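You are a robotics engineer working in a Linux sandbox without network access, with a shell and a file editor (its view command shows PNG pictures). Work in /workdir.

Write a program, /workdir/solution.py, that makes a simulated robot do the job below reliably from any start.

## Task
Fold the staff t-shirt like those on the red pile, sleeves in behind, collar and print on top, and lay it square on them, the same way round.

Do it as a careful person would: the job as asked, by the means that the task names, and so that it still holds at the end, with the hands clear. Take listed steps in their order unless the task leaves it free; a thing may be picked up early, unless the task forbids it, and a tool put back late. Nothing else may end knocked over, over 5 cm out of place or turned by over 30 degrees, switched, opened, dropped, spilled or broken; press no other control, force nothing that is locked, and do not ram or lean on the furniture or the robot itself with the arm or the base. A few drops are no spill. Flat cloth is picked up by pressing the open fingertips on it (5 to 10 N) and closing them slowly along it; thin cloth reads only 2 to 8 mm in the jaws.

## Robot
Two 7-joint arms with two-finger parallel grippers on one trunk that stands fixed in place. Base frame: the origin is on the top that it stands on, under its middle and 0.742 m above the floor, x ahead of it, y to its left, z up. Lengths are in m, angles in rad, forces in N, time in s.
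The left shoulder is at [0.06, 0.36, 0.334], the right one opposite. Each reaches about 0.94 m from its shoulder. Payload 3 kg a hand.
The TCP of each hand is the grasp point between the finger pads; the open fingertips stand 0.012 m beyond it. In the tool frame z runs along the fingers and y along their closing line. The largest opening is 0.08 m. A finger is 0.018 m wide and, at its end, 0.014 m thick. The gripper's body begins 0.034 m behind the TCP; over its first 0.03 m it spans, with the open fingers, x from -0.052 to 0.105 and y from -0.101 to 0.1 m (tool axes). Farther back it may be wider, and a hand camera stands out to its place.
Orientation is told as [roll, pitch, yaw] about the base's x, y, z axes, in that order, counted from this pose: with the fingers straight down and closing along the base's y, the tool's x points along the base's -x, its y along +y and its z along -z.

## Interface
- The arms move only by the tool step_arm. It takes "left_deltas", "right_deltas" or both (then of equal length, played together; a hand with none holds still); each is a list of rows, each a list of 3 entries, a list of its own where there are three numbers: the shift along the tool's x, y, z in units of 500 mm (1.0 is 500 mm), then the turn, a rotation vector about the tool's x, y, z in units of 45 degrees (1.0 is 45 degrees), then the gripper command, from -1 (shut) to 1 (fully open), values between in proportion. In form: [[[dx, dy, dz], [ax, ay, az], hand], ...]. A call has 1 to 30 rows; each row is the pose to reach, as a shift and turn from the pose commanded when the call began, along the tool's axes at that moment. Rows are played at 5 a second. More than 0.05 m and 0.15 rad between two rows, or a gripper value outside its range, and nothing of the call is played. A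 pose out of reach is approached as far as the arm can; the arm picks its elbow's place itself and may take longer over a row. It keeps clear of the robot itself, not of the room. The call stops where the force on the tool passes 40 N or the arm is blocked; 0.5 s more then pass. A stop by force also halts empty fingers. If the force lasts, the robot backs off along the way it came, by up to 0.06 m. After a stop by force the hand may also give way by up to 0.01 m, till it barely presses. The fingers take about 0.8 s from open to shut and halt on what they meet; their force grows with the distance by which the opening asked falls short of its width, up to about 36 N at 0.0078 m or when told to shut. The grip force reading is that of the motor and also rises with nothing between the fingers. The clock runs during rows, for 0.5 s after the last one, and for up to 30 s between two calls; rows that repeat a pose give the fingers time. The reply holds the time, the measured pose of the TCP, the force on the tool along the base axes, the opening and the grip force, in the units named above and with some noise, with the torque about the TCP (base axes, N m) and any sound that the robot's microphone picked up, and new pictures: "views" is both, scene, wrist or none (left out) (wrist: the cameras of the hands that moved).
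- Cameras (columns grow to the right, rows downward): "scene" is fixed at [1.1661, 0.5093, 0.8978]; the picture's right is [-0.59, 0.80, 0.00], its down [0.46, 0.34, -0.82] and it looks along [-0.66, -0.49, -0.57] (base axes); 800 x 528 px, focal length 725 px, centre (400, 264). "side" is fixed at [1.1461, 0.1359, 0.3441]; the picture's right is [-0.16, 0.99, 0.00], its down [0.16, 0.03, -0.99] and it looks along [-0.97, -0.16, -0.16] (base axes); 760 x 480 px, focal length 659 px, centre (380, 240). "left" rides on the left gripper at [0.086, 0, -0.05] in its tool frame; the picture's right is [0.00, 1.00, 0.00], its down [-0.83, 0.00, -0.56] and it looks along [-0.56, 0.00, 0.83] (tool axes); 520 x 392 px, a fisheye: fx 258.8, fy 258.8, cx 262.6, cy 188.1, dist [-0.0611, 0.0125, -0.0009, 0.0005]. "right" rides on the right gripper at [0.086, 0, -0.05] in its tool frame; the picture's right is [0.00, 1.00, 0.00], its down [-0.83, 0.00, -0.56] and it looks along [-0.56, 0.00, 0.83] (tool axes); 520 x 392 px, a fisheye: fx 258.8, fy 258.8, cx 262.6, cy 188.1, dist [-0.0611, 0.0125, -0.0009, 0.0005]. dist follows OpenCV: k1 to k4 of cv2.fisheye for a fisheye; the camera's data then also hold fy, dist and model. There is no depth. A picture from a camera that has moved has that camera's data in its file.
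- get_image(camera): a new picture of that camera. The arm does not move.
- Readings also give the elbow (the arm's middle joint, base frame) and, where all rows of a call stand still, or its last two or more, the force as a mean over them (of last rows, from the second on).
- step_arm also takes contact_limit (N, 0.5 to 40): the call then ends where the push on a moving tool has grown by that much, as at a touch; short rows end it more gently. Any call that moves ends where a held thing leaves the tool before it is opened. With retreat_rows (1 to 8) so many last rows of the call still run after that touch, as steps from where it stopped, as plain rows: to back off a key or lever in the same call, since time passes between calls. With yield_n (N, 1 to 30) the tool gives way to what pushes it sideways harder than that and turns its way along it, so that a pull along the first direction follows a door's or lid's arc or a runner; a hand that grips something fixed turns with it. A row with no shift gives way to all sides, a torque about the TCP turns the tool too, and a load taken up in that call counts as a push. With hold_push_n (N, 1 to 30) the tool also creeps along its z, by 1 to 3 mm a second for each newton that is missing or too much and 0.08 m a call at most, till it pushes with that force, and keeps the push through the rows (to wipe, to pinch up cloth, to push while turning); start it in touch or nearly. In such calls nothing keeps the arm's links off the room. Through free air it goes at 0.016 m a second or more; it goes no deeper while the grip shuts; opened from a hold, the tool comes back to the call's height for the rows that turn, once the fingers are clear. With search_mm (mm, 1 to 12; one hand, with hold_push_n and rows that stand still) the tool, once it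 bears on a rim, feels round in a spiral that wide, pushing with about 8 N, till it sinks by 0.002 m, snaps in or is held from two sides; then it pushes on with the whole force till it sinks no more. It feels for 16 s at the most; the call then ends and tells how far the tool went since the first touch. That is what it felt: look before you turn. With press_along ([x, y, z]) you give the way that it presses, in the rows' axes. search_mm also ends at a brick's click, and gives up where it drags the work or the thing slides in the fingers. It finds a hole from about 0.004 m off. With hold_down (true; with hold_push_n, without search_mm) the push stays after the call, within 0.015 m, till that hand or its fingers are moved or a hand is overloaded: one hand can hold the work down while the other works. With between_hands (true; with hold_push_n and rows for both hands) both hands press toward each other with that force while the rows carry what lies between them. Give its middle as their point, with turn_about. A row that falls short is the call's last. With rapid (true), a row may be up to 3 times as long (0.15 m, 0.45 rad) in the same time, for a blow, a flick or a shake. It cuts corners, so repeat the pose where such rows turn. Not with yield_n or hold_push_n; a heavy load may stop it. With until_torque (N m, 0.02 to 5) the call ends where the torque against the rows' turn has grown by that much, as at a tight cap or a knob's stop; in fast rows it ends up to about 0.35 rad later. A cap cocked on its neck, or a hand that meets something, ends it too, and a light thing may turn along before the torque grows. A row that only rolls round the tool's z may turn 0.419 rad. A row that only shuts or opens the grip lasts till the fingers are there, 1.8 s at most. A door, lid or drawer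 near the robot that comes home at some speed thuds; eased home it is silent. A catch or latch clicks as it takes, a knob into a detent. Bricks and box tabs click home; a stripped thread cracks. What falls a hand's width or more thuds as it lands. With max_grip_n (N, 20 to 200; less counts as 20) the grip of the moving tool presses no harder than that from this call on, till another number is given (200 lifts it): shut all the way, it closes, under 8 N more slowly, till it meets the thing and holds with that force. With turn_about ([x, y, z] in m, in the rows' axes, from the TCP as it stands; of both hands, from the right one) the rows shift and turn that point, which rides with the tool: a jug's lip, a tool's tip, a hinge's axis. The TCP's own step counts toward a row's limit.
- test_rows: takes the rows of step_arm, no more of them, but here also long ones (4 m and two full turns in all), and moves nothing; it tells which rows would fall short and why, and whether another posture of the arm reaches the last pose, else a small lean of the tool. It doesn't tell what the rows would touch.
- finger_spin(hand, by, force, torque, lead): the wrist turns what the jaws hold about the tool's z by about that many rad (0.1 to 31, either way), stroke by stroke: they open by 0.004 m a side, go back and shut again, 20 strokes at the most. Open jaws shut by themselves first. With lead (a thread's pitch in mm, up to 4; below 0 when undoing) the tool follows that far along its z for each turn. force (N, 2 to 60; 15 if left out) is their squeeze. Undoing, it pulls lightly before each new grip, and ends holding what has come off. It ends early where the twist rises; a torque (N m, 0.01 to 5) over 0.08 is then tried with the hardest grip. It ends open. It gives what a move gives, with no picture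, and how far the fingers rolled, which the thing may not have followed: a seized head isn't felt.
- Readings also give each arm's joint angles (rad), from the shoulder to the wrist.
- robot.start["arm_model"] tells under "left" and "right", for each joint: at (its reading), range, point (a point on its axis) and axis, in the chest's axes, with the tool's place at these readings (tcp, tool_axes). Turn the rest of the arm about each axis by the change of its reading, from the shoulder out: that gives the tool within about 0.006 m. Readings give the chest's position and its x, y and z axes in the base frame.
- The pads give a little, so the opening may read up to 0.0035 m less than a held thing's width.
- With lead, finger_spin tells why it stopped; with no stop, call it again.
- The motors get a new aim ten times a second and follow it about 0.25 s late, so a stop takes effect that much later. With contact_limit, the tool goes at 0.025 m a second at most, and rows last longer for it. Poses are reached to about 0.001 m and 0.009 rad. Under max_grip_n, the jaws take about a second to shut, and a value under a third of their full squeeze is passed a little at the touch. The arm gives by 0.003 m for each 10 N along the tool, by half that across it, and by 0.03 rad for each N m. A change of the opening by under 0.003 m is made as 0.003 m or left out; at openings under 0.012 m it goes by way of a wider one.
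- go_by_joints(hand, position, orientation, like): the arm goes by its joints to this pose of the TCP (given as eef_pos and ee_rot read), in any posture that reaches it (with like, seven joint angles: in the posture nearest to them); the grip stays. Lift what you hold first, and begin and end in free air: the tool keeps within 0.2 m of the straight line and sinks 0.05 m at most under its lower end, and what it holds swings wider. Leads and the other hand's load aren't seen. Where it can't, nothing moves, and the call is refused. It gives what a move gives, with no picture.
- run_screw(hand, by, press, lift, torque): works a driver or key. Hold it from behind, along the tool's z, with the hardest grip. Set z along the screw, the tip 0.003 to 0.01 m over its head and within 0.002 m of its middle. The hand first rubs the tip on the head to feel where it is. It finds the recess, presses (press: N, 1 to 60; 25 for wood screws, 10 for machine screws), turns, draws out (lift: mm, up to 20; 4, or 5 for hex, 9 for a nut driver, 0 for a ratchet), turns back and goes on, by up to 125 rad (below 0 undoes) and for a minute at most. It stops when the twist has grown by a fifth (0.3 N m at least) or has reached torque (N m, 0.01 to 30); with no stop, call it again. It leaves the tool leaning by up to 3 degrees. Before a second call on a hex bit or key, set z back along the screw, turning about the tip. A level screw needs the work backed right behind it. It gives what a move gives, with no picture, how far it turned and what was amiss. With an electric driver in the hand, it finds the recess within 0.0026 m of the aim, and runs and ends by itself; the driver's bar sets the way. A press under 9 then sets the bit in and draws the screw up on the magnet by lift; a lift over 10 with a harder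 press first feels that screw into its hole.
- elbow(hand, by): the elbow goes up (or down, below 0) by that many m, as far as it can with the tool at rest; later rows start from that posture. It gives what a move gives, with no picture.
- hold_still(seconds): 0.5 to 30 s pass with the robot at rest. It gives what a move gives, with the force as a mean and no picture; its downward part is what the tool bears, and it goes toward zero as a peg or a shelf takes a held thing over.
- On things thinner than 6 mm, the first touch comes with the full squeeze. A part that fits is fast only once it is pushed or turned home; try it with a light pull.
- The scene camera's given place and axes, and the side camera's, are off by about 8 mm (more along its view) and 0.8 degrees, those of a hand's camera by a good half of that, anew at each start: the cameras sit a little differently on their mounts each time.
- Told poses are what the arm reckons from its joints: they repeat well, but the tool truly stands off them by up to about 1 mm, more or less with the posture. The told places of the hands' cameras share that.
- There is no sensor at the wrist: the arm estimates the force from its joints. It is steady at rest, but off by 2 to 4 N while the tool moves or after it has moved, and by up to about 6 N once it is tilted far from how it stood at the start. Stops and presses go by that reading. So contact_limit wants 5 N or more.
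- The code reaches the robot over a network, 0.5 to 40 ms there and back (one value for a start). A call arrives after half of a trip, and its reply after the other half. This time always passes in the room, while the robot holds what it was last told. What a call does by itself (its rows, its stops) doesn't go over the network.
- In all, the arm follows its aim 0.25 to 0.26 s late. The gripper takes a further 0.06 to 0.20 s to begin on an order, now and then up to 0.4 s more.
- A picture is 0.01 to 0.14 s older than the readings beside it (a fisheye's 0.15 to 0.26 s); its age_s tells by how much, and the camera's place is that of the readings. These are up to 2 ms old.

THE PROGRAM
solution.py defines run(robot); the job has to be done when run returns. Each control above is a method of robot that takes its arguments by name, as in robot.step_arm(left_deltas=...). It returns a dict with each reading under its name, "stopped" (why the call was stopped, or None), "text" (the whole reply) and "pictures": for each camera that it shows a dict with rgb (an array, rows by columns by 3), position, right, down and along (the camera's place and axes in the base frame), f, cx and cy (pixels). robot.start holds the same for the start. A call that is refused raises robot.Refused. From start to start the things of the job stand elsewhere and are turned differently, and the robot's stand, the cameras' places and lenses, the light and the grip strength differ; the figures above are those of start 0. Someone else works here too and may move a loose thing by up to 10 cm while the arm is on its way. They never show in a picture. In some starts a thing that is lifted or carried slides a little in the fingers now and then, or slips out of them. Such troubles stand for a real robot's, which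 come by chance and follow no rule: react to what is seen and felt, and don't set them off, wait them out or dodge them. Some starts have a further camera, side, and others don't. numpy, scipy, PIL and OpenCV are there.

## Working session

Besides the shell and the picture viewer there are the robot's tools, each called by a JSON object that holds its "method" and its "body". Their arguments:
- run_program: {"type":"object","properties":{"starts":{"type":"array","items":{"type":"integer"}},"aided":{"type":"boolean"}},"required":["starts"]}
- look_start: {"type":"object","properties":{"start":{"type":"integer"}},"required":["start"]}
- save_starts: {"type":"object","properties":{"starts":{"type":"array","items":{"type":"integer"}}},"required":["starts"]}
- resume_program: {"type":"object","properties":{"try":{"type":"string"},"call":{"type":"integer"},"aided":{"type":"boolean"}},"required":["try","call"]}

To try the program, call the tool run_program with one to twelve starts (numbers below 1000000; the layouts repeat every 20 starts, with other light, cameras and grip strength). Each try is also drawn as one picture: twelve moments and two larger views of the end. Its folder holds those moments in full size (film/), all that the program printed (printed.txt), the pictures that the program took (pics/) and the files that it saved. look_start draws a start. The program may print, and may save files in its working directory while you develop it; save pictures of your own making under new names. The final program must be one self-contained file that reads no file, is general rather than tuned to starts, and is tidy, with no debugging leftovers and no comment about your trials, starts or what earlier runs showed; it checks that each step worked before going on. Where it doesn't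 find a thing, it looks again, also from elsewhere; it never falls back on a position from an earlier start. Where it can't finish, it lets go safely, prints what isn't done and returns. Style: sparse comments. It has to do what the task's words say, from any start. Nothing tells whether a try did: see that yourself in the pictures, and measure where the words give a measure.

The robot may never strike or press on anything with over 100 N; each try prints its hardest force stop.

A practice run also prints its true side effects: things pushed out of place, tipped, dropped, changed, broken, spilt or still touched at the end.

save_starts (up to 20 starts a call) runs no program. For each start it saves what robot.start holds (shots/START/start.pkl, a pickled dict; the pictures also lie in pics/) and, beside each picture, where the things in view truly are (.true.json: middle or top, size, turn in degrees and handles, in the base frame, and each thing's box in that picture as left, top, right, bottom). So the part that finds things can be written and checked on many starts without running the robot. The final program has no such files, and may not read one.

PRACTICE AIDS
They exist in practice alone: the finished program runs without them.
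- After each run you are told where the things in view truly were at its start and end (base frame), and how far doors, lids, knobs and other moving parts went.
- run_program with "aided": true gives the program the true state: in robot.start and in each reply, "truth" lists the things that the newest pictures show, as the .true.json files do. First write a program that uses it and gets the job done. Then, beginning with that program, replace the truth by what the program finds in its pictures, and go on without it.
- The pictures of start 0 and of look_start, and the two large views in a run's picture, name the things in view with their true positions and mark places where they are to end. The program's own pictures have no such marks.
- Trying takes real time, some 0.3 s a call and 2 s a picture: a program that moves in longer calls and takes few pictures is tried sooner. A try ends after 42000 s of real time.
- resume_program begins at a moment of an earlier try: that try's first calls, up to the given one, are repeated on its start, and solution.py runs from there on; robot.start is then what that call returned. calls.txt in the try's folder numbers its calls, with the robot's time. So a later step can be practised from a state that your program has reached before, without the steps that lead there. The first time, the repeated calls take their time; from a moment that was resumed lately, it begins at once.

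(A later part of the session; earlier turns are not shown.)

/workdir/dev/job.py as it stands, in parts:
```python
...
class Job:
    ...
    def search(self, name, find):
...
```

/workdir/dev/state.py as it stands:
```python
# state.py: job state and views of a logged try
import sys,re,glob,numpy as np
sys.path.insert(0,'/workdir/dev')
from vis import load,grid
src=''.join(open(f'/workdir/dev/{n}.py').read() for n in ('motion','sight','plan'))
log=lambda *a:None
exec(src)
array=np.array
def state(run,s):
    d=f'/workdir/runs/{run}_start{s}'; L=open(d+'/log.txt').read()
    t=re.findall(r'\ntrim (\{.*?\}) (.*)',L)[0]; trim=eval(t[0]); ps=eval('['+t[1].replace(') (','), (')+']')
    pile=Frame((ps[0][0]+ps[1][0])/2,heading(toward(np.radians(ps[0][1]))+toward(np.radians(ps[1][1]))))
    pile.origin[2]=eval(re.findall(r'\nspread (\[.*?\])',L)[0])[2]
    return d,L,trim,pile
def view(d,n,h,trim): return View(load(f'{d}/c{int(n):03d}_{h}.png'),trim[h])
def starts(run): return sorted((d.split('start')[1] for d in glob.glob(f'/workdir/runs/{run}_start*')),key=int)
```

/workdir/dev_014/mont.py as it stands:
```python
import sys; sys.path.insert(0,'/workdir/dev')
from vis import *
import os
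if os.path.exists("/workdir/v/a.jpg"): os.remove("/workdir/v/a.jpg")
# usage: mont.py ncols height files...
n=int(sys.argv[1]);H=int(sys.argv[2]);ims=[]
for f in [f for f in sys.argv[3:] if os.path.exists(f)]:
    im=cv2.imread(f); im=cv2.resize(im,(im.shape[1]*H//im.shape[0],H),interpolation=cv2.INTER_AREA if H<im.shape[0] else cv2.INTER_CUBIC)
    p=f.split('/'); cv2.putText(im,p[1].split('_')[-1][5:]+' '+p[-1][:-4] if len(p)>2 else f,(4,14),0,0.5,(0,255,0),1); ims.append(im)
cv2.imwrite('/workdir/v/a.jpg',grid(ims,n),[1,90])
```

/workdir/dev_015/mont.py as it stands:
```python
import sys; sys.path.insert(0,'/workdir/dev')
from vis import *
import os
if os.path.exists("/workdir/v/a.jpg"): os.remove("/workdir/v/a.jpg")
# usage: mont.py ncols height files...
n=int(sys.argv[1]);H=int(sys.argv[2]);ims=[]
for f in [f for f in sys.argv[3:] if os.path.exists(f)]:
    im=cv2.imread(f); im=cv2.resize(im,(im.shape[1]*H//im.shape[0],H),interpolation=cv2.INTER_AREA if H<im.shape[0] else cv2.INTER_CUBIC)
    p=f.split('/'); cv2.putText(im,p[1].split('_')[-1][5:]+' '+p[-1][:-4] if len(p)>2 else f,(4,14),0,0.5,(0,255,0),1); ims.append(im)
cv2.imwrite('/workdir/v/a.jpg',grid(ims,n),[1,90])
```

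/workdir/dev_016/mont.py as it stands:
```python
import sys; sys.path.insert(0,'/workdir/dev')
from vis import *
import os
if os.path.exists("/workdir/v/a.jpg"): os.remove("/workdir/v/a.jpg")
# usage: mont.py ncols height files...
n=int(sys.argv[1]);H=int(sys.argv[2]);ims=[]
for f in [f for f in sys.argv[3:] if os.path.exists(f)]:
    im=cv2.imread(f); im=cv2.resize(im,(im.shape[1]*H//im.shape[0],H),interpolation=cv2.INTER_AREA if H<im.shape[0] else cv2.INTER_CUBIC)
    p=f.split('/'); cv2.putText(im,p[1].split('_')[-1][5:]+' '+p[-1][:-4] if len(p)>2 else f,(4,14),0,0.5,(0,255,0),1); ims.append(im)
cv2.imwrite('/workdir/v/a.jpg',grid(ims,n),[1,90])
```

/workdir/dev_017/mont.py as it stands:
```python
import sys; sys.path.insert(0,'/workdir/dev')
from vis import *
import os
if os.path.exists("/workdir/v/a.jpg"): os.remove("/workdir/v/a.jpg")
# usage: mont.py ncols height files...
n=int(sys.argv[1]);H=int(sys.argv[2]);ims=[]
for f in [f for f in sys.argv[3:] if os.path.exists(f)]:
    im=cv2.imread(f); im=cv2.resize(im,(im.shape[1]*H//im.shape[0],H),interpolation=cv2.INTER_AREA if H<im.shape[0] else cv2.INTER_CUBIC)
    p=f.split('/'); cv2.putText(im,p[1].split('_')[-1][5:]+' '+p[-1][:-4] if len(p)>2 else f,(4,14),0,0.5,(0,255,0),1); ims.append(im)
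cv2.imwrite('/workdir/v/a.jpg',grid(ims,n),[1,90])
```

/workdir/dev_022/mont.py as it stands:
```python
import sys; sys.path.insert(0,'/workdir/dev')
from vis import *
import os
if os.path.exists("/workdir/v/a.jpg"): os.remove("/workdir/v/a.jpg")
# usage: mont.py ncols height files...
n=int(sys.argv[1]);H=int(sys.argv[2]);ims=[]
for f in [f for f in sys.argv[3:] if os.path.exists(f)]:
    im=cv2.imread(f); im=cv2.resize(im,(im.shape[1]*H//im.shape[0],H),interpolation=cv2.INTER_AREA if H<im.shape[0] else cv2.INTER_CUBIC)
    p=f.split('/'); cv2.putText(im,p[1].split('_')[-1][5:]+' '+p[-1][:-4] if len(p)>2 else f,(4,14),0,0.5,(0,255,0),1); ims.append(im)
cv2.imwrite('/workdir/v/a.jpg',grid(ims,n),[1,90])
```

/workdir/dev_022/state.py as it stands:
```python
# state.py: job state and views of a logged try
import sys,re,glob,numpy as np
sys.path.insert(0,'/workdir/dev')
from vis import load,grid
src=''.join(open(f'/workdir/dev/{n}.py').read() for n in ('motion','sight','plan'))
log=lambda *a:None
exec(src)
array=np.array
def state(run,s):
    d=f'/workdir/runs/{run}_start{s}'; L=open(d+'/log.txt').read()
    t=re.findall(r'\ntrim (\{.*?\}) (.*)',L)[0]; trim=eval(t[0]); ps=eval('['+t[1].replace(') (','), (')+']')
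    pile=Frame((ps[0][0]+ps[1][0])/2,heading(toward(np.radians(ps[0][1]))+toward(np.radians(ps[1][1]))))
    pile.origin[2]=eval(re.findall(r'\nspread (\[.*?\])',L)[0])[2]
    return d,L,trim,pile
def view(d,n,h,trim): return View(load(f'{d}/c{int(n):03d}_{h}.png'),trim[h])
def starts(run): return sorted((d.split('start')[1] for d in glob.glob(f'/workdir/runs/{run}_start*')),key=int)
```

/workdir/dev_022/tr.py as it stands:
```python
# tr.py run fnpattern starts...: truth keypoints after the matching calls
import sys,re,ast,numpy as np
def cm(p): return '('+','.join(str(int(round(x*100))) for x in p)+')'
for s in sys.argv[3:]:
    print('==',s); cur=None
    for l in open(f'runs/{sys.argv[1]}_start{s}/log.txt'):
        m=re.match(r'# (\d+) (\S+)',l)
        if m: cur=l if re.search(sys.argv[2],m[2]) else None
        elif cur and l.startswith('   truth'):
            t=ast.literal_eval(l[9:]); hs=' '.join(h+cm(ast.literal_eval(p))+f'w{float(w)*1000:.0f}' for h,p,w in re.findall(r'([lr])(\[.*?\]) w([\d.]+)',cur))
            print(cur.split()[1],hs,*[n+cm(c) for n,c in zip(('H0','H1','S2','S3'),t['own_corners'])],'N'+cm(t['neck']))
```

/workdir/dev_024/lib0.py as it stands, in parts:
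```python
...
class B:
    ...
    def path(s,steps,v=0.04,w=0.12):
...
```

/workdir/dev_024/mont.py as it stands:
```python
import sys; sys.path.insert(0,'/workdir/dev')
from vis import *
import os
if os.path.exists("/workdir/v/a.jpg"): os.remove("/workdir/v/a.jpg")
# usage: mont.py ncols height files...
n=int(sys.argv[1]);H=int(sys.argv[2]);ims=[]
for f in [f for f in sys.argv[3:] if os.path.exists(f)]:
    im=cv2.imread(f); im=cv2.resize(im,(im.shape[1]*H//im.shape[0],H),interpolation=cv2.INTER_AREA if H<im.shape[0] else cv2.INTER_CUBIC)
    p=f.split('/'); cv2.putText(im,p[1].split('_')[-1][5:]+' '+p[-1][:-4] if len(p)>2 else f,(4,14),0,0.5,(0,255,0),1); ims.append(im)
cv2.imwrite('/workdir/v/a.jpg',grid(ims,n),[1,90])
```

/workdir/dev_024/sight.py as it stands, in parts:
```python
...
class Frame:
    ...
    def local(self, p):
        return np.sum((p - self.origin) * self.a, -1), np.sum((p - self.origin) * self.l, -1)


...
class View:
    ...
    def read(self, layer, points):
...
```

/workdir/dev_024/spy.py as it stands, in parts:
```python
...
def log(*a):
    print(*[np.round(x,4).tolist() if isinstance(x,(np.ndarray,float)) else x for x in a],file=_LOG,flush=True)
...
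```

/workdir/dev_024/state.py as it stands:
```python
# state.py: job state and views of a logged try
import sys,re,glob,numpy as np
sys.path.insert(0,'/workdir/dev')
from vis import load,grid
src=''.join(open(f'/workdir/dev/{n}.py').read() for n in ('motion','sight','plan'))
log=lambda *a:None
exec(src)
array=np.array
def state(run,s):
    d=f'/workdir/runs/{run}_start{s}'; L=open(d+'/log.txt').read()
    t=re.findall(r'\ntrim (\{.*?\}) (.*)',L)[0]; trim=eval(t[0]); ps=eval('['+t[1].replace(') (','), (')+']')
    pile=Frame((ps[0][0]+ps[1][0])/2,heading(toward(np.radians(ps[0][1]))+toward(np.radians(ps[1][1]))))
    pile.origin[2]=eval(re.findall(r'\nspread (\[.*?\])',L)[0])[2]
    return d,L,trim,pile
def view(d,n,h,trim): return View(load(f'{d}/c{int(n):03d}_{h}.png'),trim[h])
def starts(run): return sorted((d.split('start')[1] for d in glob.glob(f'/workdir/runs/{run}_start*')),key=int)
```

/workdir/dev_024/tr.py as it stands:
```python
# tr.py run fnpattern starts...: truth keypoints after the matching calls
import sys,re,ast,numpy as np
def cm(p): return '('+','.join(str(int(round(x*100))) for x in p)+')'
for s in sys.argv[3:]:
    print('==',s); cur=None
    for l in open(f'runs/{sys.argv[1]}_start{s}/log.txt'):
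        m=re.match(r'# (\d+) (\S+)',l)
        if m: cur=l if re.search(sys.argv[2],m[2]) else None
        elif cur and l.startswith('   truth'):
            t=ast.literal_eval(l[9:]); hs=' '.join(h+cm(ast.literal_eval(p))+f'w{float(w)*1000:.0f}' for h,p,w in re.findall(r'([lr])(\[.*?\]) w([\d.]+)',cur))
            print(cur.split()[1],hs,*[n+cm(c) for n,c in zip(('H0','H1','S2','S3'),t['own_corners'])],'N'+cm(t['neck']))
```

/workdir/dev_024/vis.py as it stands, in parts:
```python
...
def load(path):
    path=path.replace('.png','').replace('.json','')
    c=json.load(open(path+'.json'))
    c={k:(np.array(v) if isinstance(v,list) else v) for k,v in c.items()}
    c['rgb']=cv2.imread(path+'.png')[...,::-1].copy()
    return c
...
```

```bash
cd /workdir && cat dev/lay.py dev/t_site.py; python3 - <<'E'
import pickle,numpy as np
L=pickle.load(open('dev/layouts.pkl','rb')); print(type(L)); print(list(L.items())[:2] if isinstance(L,dict) else L[:2])
E
```

```text
import json,glob,re,numpy as np,collections
D=collections.defaultdict(list)
def add(s,c,yaw):
    a=np.radians(yaw-90); A=np.array([np.cos(a),np.sin(a)]); l=np.array([-A[1],A[0]])
    p=np.array(c[:2])+.147*A-.14*l; n=np.array(c[:2])-.19*A-.1*l
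    D[s%20].append(f"{s}:({c[0]:.2f},{c[1]:.2f},{yaw-90:.0f}) R{np.linalg.norm(p-[.06,.36]):.2f} c{np.linalg.norm(n-[.06,-.36]):.2f}")
for d in sorted(glob.glob('shots/*'),key=lambda d:int(d[6:])):
    T=[t for f in glob.glob(d+'/pics/*.true.json') for t in json.load(open(f))['things'] if t['name'].startswith('folded') and t['centre'][2]>.015]
    if T: add(int(d[6:]),T[0]['centre'],T[0]['yaw'])
for d in glob.glob('runs/02[24]_start*'):
    m=re.search(r'pile (\{.*\})',open(d+'/log.txt').read())
    if m: P=eval(m[1]); add(int(d.split('start')[1]),P['centre'],P['yaw'])
for k in sorted(D):
    seen={}
    for e in D[k]: s,v=e.split(':'); seen.setdefault(v,[]).append(s)
    print(k,*[','.join(s)+v for v,s in seen.items()],sep=' | ')
import sys,pickle; sys.path.insert(0,'/workdir/dev')
from state import *
for s,(po,pa,bo,ba) in sorted(pickle.load(open('/workdir/dev/geo.pkl','rb')).items(),key=lambda k:int(k[0])%20):
    if s in('21','24','29','39'): continue
    p,b=Frame(po,pa),Frame(bo,ba); r=spreading_site(p,b)
    print(s,np.round(r.origin[:2],2),round(np.degrees(r.angle)),'m%.3f'%-b.local(r(.138,.188))[0],'g%.3f'%pile_gap(p,r(-.048,-.195)),'r%.2f'%length((r(-.048,-.195)-SHOULDER['right'])*LEVEL),'mast%.2f'%length(r(-.11,.2)*LEVEL),end=' | ')
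print()
<class 'dict'>
[(0, (array([ 0.40123297, -0.14308409, -0.005     ]), np.float64(0.30580280622212763), array([ 0.65009083, -0.080939  , -0.005     ]), np.float64(0.2447162824023261), (array([0.5075, 0.1525, 0.    ]), array([ 0.91600004, -0.40117818,  0.        ])))), (1, (array([ 0.35241853, -0.18933814, -0.005     ]), np.float64(6.127820817883248), array([ 0.58776063, -0.18071566, -0.005     ]), np.float64(6.319807035602624), (array([0.26  , 0.1875, 0.    ]), array([-0.83033755,  0.55726076,  0.        ]))))]
```

```bash
cd /workdir && cat dev/state.py; python3 dev/lay.py | cut -c1-200; cat > dev/drift.py <<'E'
import sys,re; sys.path.insert(0,'/workdir/dev')
from state import *
run=sys.argv[1]
for s in sys.argv[2:]:
    d,L,trim,pile=state(run,s)
    out=[]
    for m in list(re.finditer(r'# (\d+) fold_shirt/lay_on_pile t \S+ l(\[.*?\]) w\S+ r(\[.*?\])',L))[:6]:
        l,r=np.array(eval(m[2])),np.array(eval(m[3]))
        f=lambda p:'(%.1f,%.1f,%.1f)'%(*(100*np.array(pile.local(p))),100*(p[2]-pile.origin[2]-.04))
        out.append(m[1]+f(l)+f(r))
    print(s,*out[3:])
E
python3 dev/drift.py 027 61 62 63 67 68 69 70 75 78 2>&1 | grep -v '^fit'
```

```text
# state.py: job state and views of a logged try
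import sys,re,glob,numpy as np
sys.path.insert(0,'/workdir/dev')
from vis import load,grid
src=''.join(open(f'/workdir/dev/{n}.py').read() for n in ('motion','sight','plan'))
log=lambda *a:None
exec(src)
array=np.array
def state(run,s):
    d=f'/workdir/runs/{run}_start{s}'; L=open(d+'/log.txt').read()
    t=re.findall(r'\ntrim (\{.*?\}) (.*)',L)[0]; trim=eval(t[0]); ps=eval('['+t[1].replace(') (','), (')+']')
    pile=Frame((ps[0][0]+ps[1][0])/2,heading(toward(np.radians(ps[0][1]))+toward(np.radians(ps[1][1]))))
    pile.origin[2]=eval(re.findall(r'\nspread (\[.*?\])',L)[0])[2]
    return d,L,trim,pile
def view(d,n,h,trim): return View(load(f'{d}/c{int(n):03d}_{h}.png'),trim[h])
def starts(run): return sorted((d.split('start')[1] for d in glob.glob(f'/workdir/runs/{run}_start*')),key=int)
0 | 0,60,80(0.40,-0.14,17) R0.79 c0.20
1 | 1,61,81,41(0.35,-0.19,-8) R0.82 c0.13
2 | 2,62,82,42(0.55,-0.28,63) R0.88 c0.51
3 | 3,43(0.36,-0.27,-1) R0.89 c0.11 | 63,83(0.34,-0.17,-1) R0.79 c0.13
4 | 4,64,84,44(0.51,-0.33,55) R0.92 c0.46
5 | 5,65,85,45(0.56,-0.36,42) R1.01 c0.47
6 | 6,66,86(0.38,-0.17,13) R0.80 c0.17
7 | 7(0.58,-0.36,65) R0.96 c0.57 | 67,87(0.58,-0.36,64) R0.96 c0.57
8 | 8,68,88,48(0.40,-0.30,-1) R0.94 c0.15
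9 | 9,69,89,49(0.35,-0.21,-9) R0.85 c0.12
10 | 10,70,90(0.54,-0.33,46) R0.96 c0.45
11 | 11,91(0.38,-0.16,15) R0.80 c0.17
12 | 12,72,92,52(0.59,-0.19,65) R0.87 c0.55
13 | 13,93(0.36,-0.10,8) R0.74 c0.18 | 73,53(0.37,-0.20,8) R0.83 c0.14
14 | 14,74,94(0.53,-0.28,57) R0.89 c0.47
15 | 15,75(0.33,-0.14,27) R0.73 c0.15
16 | 16,76,96,56(0.56,-0.23,67) R0.85 c0.52
17 | 17,97(0.52,-0.35,41) R0.97 c0.42 | 77,117,137,57(0.62,-0.38,41) R1.07 c0.53
18 | 18,78,98(0.52,-0.31,38) R0.95 c0.39
19 | 19,79,59(0.36,-0.15,0) R0.79 c0.15
61 59(15.0,9.7,51.3)(-9.7,9.4,51.1) 60(14.7,-15.1,28.9)(-9.7,-14.1,28.7) 61(14.6,12.1,3.5)(-9.6,12.0,3.1)
62 57(15.0,9.4,51.1)(-10.7,9.3,51.1) 58(15.0,-15.3,28.8)(-10.7,-14.0,28.5) 59(15.1,12.2,3.3)(-10.8,12.1,3.2)
63 59(14.4,9.2,51.1)(-9.8,9.6,51.3) 60(14.3,-15.4,28.5)(-9.9,-14.0,28.8) 61(14.0,12.1,3.2)(-9.8,12.0,3.3)
67 60(14.5,9.5,51.0)(-10.3,9.1,51.2) 61(14.5,-11.2,28.4)(-10.4,-14.3,28.5) 62(14.7,12.3,3.1)(-10.7,12.0,3.3)
68 62(13.6,9.6,50.9)(-10.6,9.7,51.2) 63(13.4,-13.6,28.6)(-10.6,-14.0,29.0) 64(13.4,12.1,3.1)(-10.6,12.0,3.3)
69 59(15.1,9.3,51.0)(-10.4,9.6,51.3) 60(14.9,-15.4,28.4)(-10.4,-14.0,29.0) 61(14.8,12.0,3.2)(-10.2,12.0,3.5)
70 58(14.9,9.5,51.1)(-9.8,9.6,51.2) 59(14.7,-10.8,28.6)(-9.7,-14.0,28.7) 60(14.9,12.2,3.3)(-9.8,12.2,3.3)
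75 148(15.0,9.6,51.3)(-9.6,9.6,51.1) 149(14.9,-15.1,28.7)(-9.5,-14.0,28.7) 150(14.9,12.2,3.4)(-9.5,12.0,3.3)
78 56(15.6,9.7,51.2)(-9.8,9.3,51.1) 57(15.6,-11.8,28.9)(-9.9,-14.1,28.6) 58(15.4,12.0,3.4)(-10.0,12.1,3.2)
```

```bash
cd /workdir && python3 - <<'E'
import re,ast,numpy as np
for s in ('77','117'):
    P=None
    for l in open(f'runs/027_start{s}/log.txt'):
        m=re.match(r'# (\d+) (\S+)',l)
        if m: n=int(m[1]); t=None
        if l.startswith('   truth'): t=ast.literal_eval(l[9:])
        if l.startswith('   pile'): P=ast.literal_eval(l[8:]); print(n,P) if n>78 else 0
        if l.startswith('   truth') and 'n' in dir() and n>78 and P:
            a=np.radians(P['yaw']-90); R=np.array([[np.cos(a),np.sin(a),0],[-np.sin(a),np.cos(a),0],[0,0,1]])
            f=lambda p:'(%5.1f,%5.1f,%3.1f)'%tuple(100*(R@(np.array(p)-P['centre'])-[0,0,.01]))
            print(s,n,*map(f,t['corners']),f(t['neck']),t['top_z'])
    n=0
E
ls runs/027_start77 | grep -v '^c[0-9]'; python3 dev/mont.py 3 400 runs/027_start77/c083_scene.png runs/027_start77/c089_scene.png runs/027_start117/c083_scene.png runs/027_start77/c089_left.png runs/027_start117/c083_left.png runs/027_start117/c085_right.png
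```

```text
calls.txt
film
film.png
log.txt
pics
printed.txt
solution.pyTraceback (most recent call last):
  File "<stdin>", line 8, in <module>
NameError: name 'n' is not defined. Did you mean: 'np'?
```

View /workdir/v/a.jpg

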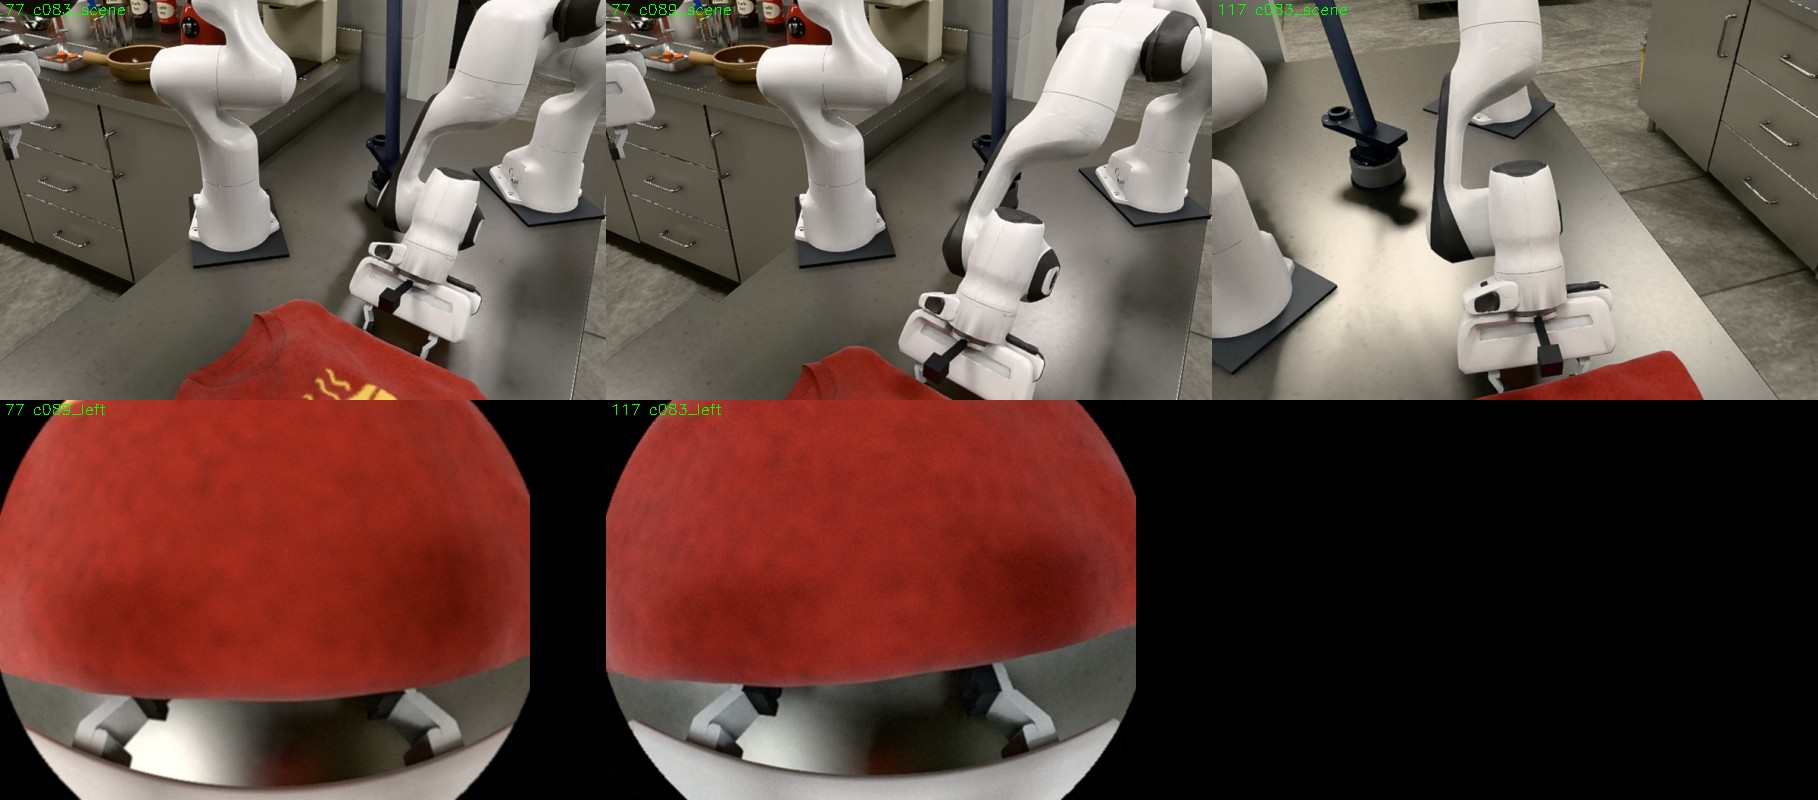

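```bash
cd /workdir && python3 - <<'E'
import re,ast,numpy as np
for s in ('77','117'):
    P=None;n=0;rows=[]
    for blk in re.split(r'\n(?=# \d+)',open(f'runs/027_start{s}/log.txt').read())[1:]:
        n=int(blk.split()[1])
        p=re.search(r'   pile (.*)',blk); t=re.search(r'   truth (.*)',blk)
        if p: P=ast.literal_eval(p[1])
        if t and n>77:
            t=ast.literal_eval(t[1])
            a=np.radians(P['yaw']-90); R=np.array([[np.cos(a),np.sin(a),0],[-np.sin(a),np.cos(a),0],[0,0,1]])
            f=lambda p:'(%5.1f,%5.1f,%3.1f)'%tuple(100*(R@(np.array(p)-P['centre'])-[0,0,.01]))
            print(s,n,P,*map(f,t['corners']),f(t['neck']),t['top_z'])
E
grep -E '^#|^[a-zA-Z]' runs/027_start65/log.txt | grep -vE '^(fit|pinch|collar|insist)' | awk '/^horn/{f=1} f' | cut -c1-170 | sed -E "s/\['[a-z', ]*\]//" | grep -vE 'raise_elbows' | tail -62
```

```text
77 78 {'centre': [0.542, -0.282, 0.022], 'yaw': 131.0} (-16.7,-12.0,1.4) ( 18.2,-10.3,2.2) ( 17.3, 13.3,1.2) (-15.8, 14.1,-0.2) (-17.1, -0.3,0.1) 0.074
77 79 {'centre': [0.542, -0.282, 0.022], 'yaw': 131.0} (-16.7,-12.0,1.4) ( 18.2,-10.3,2.2) ( 17.3, 13.3,1.2) (-15.8, 14.1,-0.2) (-17.1, -0.3,0.1) 0.074
77 80 {'centre': [0.542, -0.282, 0.022], 'yaw': 131.0} (-16.7,-12.0,1.4) ( 18.2,-10.3,2.2) ( 17.3, 13.3,1.2) (-15.8, 14.1,-0.2) (-17.1, -0.3,0.1) 0.074
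77 81 {'centre': [0.542, -0.282, 0.022], 'yaw': 131.0} (-16.7,-12.0,1.4) ( 18.2,-10.3,2.2) ( 17.3, 13.3,1.2) (-15.8, 14.1,-0.2) (-17.1, -0.3,0.1) 0.074
77 82 {'centre': [0.542, -0.282, 0.022], 'yaw': 131.0} (-16.7,-12.0,1.4) ( 18.2,-10.3,2.2) ( 17.3, 13.3,1.2) (-15.8, 14.1,-0.2) (-17.1, -0.3,0.1) 0.074
77 83 {'centre': [0.542, -0.282, 0.022], 'yaw': 131.0} (-16.7,-12.0,1.4) ( 18.2,-10.3,2.2) ( 17.3, 13.3,1.2) (-15.8, 14.1,-0.2) (-17.1, -0.3,0.1) 0.074
77 84 {'centre': [0.542, -0.282, 0.022], 'yaw': 131.0} (-16.7,-12.0,1.4) ( 18.2,-10.3,2.2) ( 17.3, 13.3,1.2) (-15.8, 14.1,-0.2) (-17.1, -0.3,0.1) 0.074
77 85 {'centre': [0.542, -0.282, 0.022], 'yaw': 131.0} (-16.7,-12.0,1.4) ( 18.2,-10.3,2.2) ( 17.3, 13.3,1.2) (-15.8, 14.1,-0.2) (-17.1, -0.3,0.1) 0.074
77 86 {'centre': [0.542, -0.282, 0.022], 'yaw': 131.0} (-16.7,-12.0,1.4) ( 18.2,-10.3,2.2) ( 17.3, 13.3,1.2) (-15.8, 14.1,-0.2) (-17.1, -0.3,0.1) 0.074
77 87 {'centre': [0.542, -0.282, 0.022], 'yaw': 131.0} (-16.7,-12.0,1.4) ( 18.2,-10.3,2.2) ( 17.3, 13.3,1.2) (-15.8, 14.1,-0.2) (-17.1, -0.3,0.1) 0.074
77 88 {'centre': [0.542, -0.282, 0.022], 'yaw': 131.0} (-16.7,-12.0,1.4) ( 18.2,-10.3,2.2) ( 17.3, 13.3,1.2) (-15.8, 14.1,-0.2) (-17.1, -0.3,0.1) 0.074
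77 89 {'centre': [0.628, -0.371, 0.021], 'yaw': 133.0} (-16.7,-12.0,1.5) ( 18.3,-10.3,2.2) ( 17.4, 13.2,1.3) (-15.8, 14.2,-0.2) (-17.1, -0.3,0.2) 0.074
77 90 {'centre': [0.628, -0.371, 0.022], 'yaw': 133.0} (-16.7,-12.0,1.4) ( 18.2,-10.4,2.1) ( 17.4, 13.2,1.2) (-15.8, 14.2,-0.3) (-17.1, -0.3,0.1) 0.074
77 91 {'centre': [0.628, -0.371, 0.022], 'yaw': 133.0} (-16.7,-12.0,1.4) ( 18.2,-10.4,2.1) ( 17.4, 13.2,1.2) (-15.8, 14.2,-0.3) (-17.1, -0.3,0.1) 0.074
77 92 {'centre': [0.628, -0.371, 0.022], 'yaw': 133.0} (-16.7,-12.0,1.4) ( 18.2,-10.4,2.1) ( 17.4, 13.2,1.2) (-15.8, 14.2,-0.3) (-17.1, -0.3,0.1) 0.074
77 93 {'centre': [0.628, -0.371, 0.022], 'yaw': 133.0} (-16.7,-12.0,1.4) ( 18.2,-10.4,2.1) ( 17.4, 13.2,1.2) (-15.8, 14.2,-0.3) (-17.1, -0.3,0.1) 0.074
117 78 {'centre': [0.541, -0.283, 0.023], 'yaw': 131.0} (-15.3,-14.8,0.8) ( 18.9,-12.5,1.1) ( 16.4, 14.3,1.0) (-15.5, 13.6,0.3) (-16.5, -1.3,0.2) 0.066
117 79 {'centre': [0.541, -0.283, 0.023], 'yaw': 131.0} (-15.3,-14.8,0.8) ( 18.9,-12.5,1.1) ( 16.4, 14.3,1.0) (-15.5, 13.6,0.3) (-16.5, -1.3,0.2) 0.066
117 80 {'centre': [0.541, -0.283, 0.023], 'yaw': 131.0} (-15.3,-14.8,0.8) ( 18.9,-12.5,1.1) ( 16.4, 14.3,1.0) (-15.5, 13.6,0.3) (-16.5, -1.3,0.2) 0.066
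117 81 {'centre': [0.541, -0.283, 0.023], 'yaw': 131.0} (-15.3,-14.8,0.8) ( 18.9,-12.5,1.1) ( 16.4, 14.3,1.0) (-15.5, 13.6,0.3) (-16.5, -1.3,0.2) 0.066
117 82 {'centre': [0.541, -0.283, 0.023], 'yaw': 131.0} (-15.3,-14.8,0.8) ( 18.9,-12.5,1.1) ( 16.4, 14.3,1.0) (-15.5, 13.6,0.3) (-16.5, -1.3,0.2) 0.066
117 83 {'centre': [0.634, -0.371, 0.023], 'yaw': 137.0} (-15.3, 13.8,0.2) (-15.6,-14.5,0.7) ( 18.8,-12.8,1.2) ( 16.6, 14.0,1.0) (-16.5, -1.1,0.2) 0.066
117 84 {'centre': [0.634, -0.371, 0.023], 'yaw': 137.0} (-15.3, 13.8,0.2) (-15.6,-14.5,0.7) ( 18.8,-12.8,1.2) ( 16.6, 14.0,1.0) (-16.5, -1.1,0.2) 0.066
117 85 {'centre': [0.634, -0.371, 0.023], 'yaw': 137.0} (-15.3, 13.8,0.2) (-15.6,-14.5,0.7) ( 18.8,-12.8,1.2) ( 16.6, 14.0,1.0) (-16.5, -1.1,0.2) 0.066
117 86 {'centre': [0.634, -0.371, 0.023], 'yaw': 137.0} (-15.3, 13.8,0.2) (-15.6,-14.5,0.7) ( 18.8,-12.8,1.2) ( 16.6, 14.0,1.0) (-16.5, -1.1,0.2) 0.066
117 87 {'centre': [0.634, -0.371, 0.023], 'yaw': 137.0} (-15.3, 13.8,0.2) (-15.6,-14.5,0.7) ( 18.8,-12.8,1.2) ( 16.6, 14.0,1.0) (-16.5, -1.1,0.2) 0.066
# 90 halve/photograph t 239.1 l[0.395, 0.135, 0.436] w0.0061 r[0.618, -0.186, 0.435] w0.0042   
hem [nan, nan] [0.28, -0.21, -0.006]
# 91 fold_shirt/halve t 245.9 l[0.216, -0.017, 0.022] w0.0061 r[0.437, -0.338, 0.066] w0.0042   
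# 92 fold_shirt/halve t 246.7 l[0.217, -0.022, 0.022] w0.0061 r[0.435, -0.334, 0.066] w0.004   
# 93 halve/set_jaws t 248.2 l[0.217, -0.022, 0.022] w0.04 r[0.435, -0.334, 0.066] w0.04   
SETBACK 1 the hem does not lie straight
# 94 regroup/set_jaws t 249.3 l[0.217, -0.022, 0.022] w0.0798 r[0.435, -0.334, 0.066] w0.08   
# 95 pinch_chest/look t 253.7 l[0.36, 0.691, 0.359] w0.08 r[0.357, -0.691, 0.359] w0.08   
# 98 pinch_chest/pinch t 260.4 r[0.494, -0.134, 0.144] w0.08   
# 99 pinch_chest/pinch t 262.5 r[0.494, -0.134, 0.035] w0.064   
# 100 pinch/touch t 264.6 r[0.495, -0.134, 0.012] w0.064  stopped in row 8 (right hand): the force on the tool changed by as much as was asked; the commanded pose now lie
# 101 pinch/press_and_shut t 271.1 r[0.495, -0.133, 0.011] w0.0056   
# 102 hang/look t 271.9 l[0.36, 0.69, 0.36] w0.08   
# 103 take_diagonal/hang t 276.5 r[0.382, 0.001, 1.037] w0.0038   
# 104 take_lowest/photograph t 279.0 l[0.387, 0.231, 0.324] w0.08   
# 105 take_lowest/photograph t 281.4 l[0.576, 0.122, 0.324] w0.08   
# 106 take_lowest/photograph t 283.0 l[0.495, 0.2, 0.324] w0.08   
corner None
# 107 take_diagonal/take_lowest t 284.7 r[0.381, 0.001, 0.837] w0.0038   
# 108 take_lowest/photograph t 286.3 l[0.388, 0.231, 0.324] w0.08   
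# 109 take_lowest/photograph t 288.8 l[0.576, 0.122, 0.324] w0.08   
# 110 take_lowest/photograph t 290.4 l[0.496, 0.2, 0.324] w0.08   
corner [0.3641, 0.0897, 0.345]
# 111 take_diagonal/take_lowest t 292.5 l[0.36, 0.083, 0.368] w0.08   
# 112 take_diagonal/take_lowest t 295.4 l[0.36, 0.083, 0.368] w0.0034   
span 0.4797
# 113 take_diagonal/hand_over t 299.7 l[0.379, 0.164, 0.777] w0.0034 r[0.381, -0.164, 0.498] w0.0037   
# 114 hand_over/set_jaws t 301.2 r[0.381, -0.164, 0.498] w0.0795   
# 115 hang/look t 303.6 r[0.359, -0.69, 0.358] w0.0795   
# 116 take_diagonal/hang t 308.1 l[0.38, -0.0, 1.039] w0.0032   
# 117 take_lowest/photograph t 310.6 r[0.387, -0.231, 0.322] w0.0795   
# 118 take_lowest/photograph t 312.7 r[0.576, -0.123, 0.321] w0.0795   
# 119 take_lowest/photograph t 314.3 r[0.495, -0.201, 0.322] w0.0795   
corner [0.4245, 0.0402, 0.295]
# 120 take_diagonal/take_lowest t 316.6 r[0.421, 0.047, 0.316] w0.0795   
# 121 take_diagonal/take_lowest t 318.1 r[0.421, 0.047, 0.316] w0.0   
SETBACK 2 the shirt is not in the fingers
# 122 regroup/set_jaws t 319.6 r[0.421, 0.047, 0.315] w0.08   
# 123 hang/look t 322.4 r[0.359, -0.69, 0.358] w0.08   
# 124 take_diagonal/hang t 323.9 l[0.381, -0.0, 1.038] w0.0032   
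# 125 take_lowest/photograph t 326.4 r[0.387, -0.231, 0.322] w0.08   
# 126 take_lowest/photograph t 328.6 r[0.576, -0.123, 0.322] w0.08   
# 127 take_lowest/photograph t 330.2 r[0.495, -0.2, 0.322] w0.08   
corner [0.4126, 0.0494, 0.295]
# 128 take_diagonal/take_lowest t 332.4 r[0.41, 0.056, 0.316] w0.08   
# 129 take_diagonal/take_lowest t 334.4 r[0.409, 0.056, 0.315] w0.0   
SETBACK 3 the shirt is not in the fingers
# 130 regroup/set_jaws t 335.9 r[0.409, 0.056, 0.315] w0.08   
# 131 hang/look t 338.6 r[0.359, -0.69, 0.358] w0.08   
# 133 take_diagonal/hang t 341.6 l[0.38, -0.0, 1.039] w0.0032   
# 134 take_lowest/photograph t 344.1 r[0.388, -0.231, 0.322] w0.08   
# 135 take_lowest/photograph t 346.6 r[0.576, -0.123, 0.321] w0.08   
# 136 take_lowest/photograph t 348.2 r[0.495, -0.201, 0.322] w0.08   
corner [0.415, 0.0487, 0.295]
# 137 take_diagonal/take_lowest t 350.4 r[0.411, 0.056, 0.315] w0.08   
# 138 take_diagonal/take_lowest t 351.8 r[0.411, 0.056, 0.315] w0.0   
SETBACK 4 the shirt is not in the fingers
# 139 regroup/set_jaws t 353.3 r[0.411, 0.056, 0.315] w0.08   
# 140 let_go t 360.4 l[0.32, -0.058, 0.245] w0.0034   
# 141 let_go t 361.3 l[0.32, -0.059, 0.225] w0.0034  stopped in row 2 (left hand): the arm was blocked (arm near the robot's body); the commanded pose is now the measured
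# 142 let_go/set_jaws t 362.6 l[0.32, -0.059, 0.226] w0.08   
# 143 let_go/look t 367.1 l[0.36, 0.691, 0.362] w0.08 r[0.358, -0.69, 0.355] w0.08   
```

```bash
cd /workdir && python3 dev/tr.py 027 'take_diagonal/hang|take_diagonal/take_lowest|halve' 65 | cut -c1-200; d=runs/027_start65; ls $d/c0[3-9]*scene.png | tr '\n' ' ' | sed 's/runs.027_start65.//g'; grep -E '^(neck|halve|horn|pinch)' $d/log.txt | cut -c1-220; python3 dev/fin.py 027 half 65 68 63; cp v/a.jpg v/b.jpg;  python3 dev/mont.py 4 330 $d/c117_scene.png $d/c117_right.png $d/c118_right.png $d/c119_right.png $d/c090_scene.png $d/c090_left.png $d/c090_right.png $d/c091_scene.png
```

```text
== 65
12 l(38,0,104)w5 H0(44,-4,32) H1(36,0,54) S2(38,-2,103) S3(33,2,43) N(44,8,77)
16 r(48,-1,35)w80 H0(49,0,32) H1(38,-2,54) S2(38,-2,104) S3(36,-2,43) N(42,8,76)
17 r(48,-1,35)w3 H0(48,0,32) H1(38,-2,54) S2(38,-2,104) S3(36,-2,43) N(42,8,76)
34 l(26,4,68)w4 r(49,-28,68)w5 H0(48,-28,7) H1(39,4,9) S2(22,0,51) S3(48,-30,52) N(35,-13,67)
35 l(17,-2,67)w3 r(40,-34,67)w5 H0(47,-31,5) H1(20,4,6) S2(12,-8,51) S3(37,-36,50) N(25,-19,66)
36 l(39,13,44)w3 r(62,-18,44)w5 H0(41,-32,4) H1(20,5,0) S2(34,7,28) S3(60,-20,27) N(48,-4,43)
37 l(40,13,44)w3 r(62,-18,44)w5 H0(41,-32,4) H1(20,5,0) S2(34,7,28) S3(59,-21,28) N(48,-4,43)
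38 l(22,2,2)w3 r(44,-30,7)w5 H0(41,-32,4) H1(20,5,0) S2(25,6,0) S3(54,-22,4) N(29,-16,2)
39 l(22,1,2)w3 r(44,-30,7)w4 H0(41,-32,4) H1(20,5,0) S2(25,5,0) S3(54,-22,4) N(29,-16,1)
40 l(22,1,2)w40 r(44,-30,7)w40 H0(39,-30,4) H1(20,5,0) S2(25,6,0) S3(54,-21,4) N(28,-14,0)
50 r(38,0,104)w7 H0(44,-4,85) H1(41,2,66) S2(35,-3,57) S3(48,2,86) N(43,8,82)
54 r(38,0,84)w7 H0(43,-4,65) H1(41,1,46) S2(35,-5,37) S3(48,2,66) N(43,8,62)
58 l(34,-4,40)w80 H0(43,-4,65) H1(41,0,46) S2(34,-6,38) S3(48,2,66) N(43,8,62)
59 l(34,-4,40)w3 H0(43,-4,65) H1(41,0,46) S2(33,-6,38) S3(48,2,66) N(43,8,62)
63 l(38,0,104)w3 H0(35,-1,28) H1(33,0,52) S2(38,-3,103) S3(42,-7,37) N(34,4,71)
67 r(35,-1,31)w80 H0(34,1,28) H1(33,-1,52) S2(38,-3,103) S3(44,-6,37) N(33,4,71)
68 r(35,-1,31)w3 H0(34,1,28) H1(33,0,52) S2(38,-3,103) S3(44,-6,37) N(33,4,71)
87 l(26,4,68)w6 r(49,-28,68)w4 H0(43,-12,12) H1(40,-2,34) S2(24,6,55) S3(49,-30,53) N(38,-14,59)
88 l(17,-2,67)w6 r(40,-34,66)w4 H0(36,-17,9) H1(31,-7,31) S2(12,-2,54) S3(40,-36,50) N(28,-21,57)
89 l(40,14,44)w6 r(62,-18,44)w4 H0(43,-12,0) H1(54,9,8) S2(35,13,31) S3(63,-20,27) N(50,-6,34)
90 l(40,14,44)w6 r(62,-19,44)w4 H0(43,-12,0) H1(53,8,8) S2(35,13,31) S3(62,-20,27) N(50,-6,34)
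91 l(22,-2,2)w6 r(44,-34,7)w4 H0(40,-10,0) H1(59,11,0) S2(21,1,0) S3(56,-30,4) N(34,-20,0)
92 l(22,-2,2)w6 r(44,-33,7)w4 H0(40,-10,0) H1(59,11,0) S2(21,0,0) S3(56,-30,4) N(34,-20,0)
93 l(22,-2,2)w40 r(44,-33,7)w40 H0(40,-10,0) H1(60,11,-1) S2(22,0,0) S3(56,-30,4) N(34,-20,0)
103 r(38,0,104)w4 H0(48,7,66) H1(33,12,55) S2(34,-5,58) S3(48,2,82) N(41,4,81)
107 r(38,0,84)w4 H0(48,6,46) H1(35,10,34) S2(35,-6,38) S3(49,1,62) N(42,4,61)
111 l(36,8,37)w80 H0(48,6,46) H1(33,9,34) S2(35,-7,38) S3(49,1,62) N(41,4,61)
112 l(36,8,37)w3 H0(48,6,46) H1(36,8,34) S2(35,-7,38) S3(49,1,62) N(42,4,61)
116 l(38,0,104)w3 H0(37,1,63) H1(37,-2,104) S2(39,3,51) S3(42,4,29) N(36,-6,38)
120 r(42,5,32)w80 H0(36,0,63) H1(37,-2,104) S2(37,3,51) S3(39,7,30) N(36,-6,38)
121 r(42,5,32)w0 H0(36,1,63) H1(37,-2,104) S2(38,4,51) S3(41,7,29) N(36,-6,38)
124 l(38,0,104)w3 H0(37,1,63) H1(36,-2,104) S2(38,3,51) S3(40,4,29) N(36,-6,38)
128 r(41,6,32)w80 H0(36,0,63) H1(36,-2,104) S2(36,2,51) S3(39,8,30) N(36,-6,38)
129 r(41,6,32)w0 H0(36,0,63) H1(36,-2,104) S2(37,3,51) S3(39,8,29) N(36,-6,38)
133 l(38,0,104)w3 H0(36,1,63) H1(36,-2,104) S2(37,2,51) S3(40,5,29) N(37,-7,38)
137 r(41,6,32)w80 H0(36,1,63) H1(36,-2,104) S2(36,3,51) S3(39,8,30) N(36,-6,38)
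138 r(41,6,32)w0 H0(36,1,63) H1(36,-2,104) S2(36,3,51) S3(39,8,30) N(36,-6,38)
c033_scene.png c035_scene.png c037_scene.png c038_scene.png c041_scene.png c048_scene.png c051_scene.png c052_scene.png c053_scene.png c055_scene.png c056_scene.png c057_scene.png c060_scene.png c064_scene.png c065_scene.png c066_scene.png c071_scene.png c074_scene.png c078_scene.png c086_scene.png c088_scene.png c090_scene.png c091_scene.png pinch {'left': ([0.289, -0.092, -0.005], 0.26, 0.0, 0.0, 0.0)}
neck [0.255, -0.0242, -0.006] -1.952 [-0.0355, -0.0026] [0.311, 0.1764, 0.0] [0.2909, -0.2303, 0.0]
neck [0.2646, 0.0003, -0.006] -9.703 [-0.0255, 0.0217] [0.3514, 0.1841, 0.0] [0.28, -0.2089, 0.0]
pinch {'left': ([0.36, 0.168, -0.006], -1.06, 0.0, 0.12, 0.0), 'right': ([0.297, -0.204, -0.006], 0.28, 0.12, 0.4, 0.0)}
halve [0.28, -0.21, -0.006] 35.0
horn [0.0056, 0.1066] [0.2356, 0.0111]
pinch {'right': ([0.512, -0.122, -0.006], 2.18, 0.0, 0.08, 0.0)}
neck [0.2927, -0.0188, -0.006] -7.0359 [0.0022, 0.002] [0.3661, 0.1761, 0.0] [0.3037, -0.2285, 0.0]
neck [0.2948, -0.0157, -0.006] -10.3254 [0.0044, 0.0051] [0.3949, 0.1649, 0.0] [0.3013, -0.2264, 0.0]
pinch {'left': ([0.408, 0.152, -0.006], -0.78, 0.0, 0.0, 0.0), 'right': ([0.319, -0.222, -0.006], 0.25, -0.35, 0.4, 0.0)}
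halve [0.28, -0.21, -0.006] 35.0
pinch {'right': ([0.495, -0.133, -0.006], 2.18, 0.0, 0.08, 0.0)}
```

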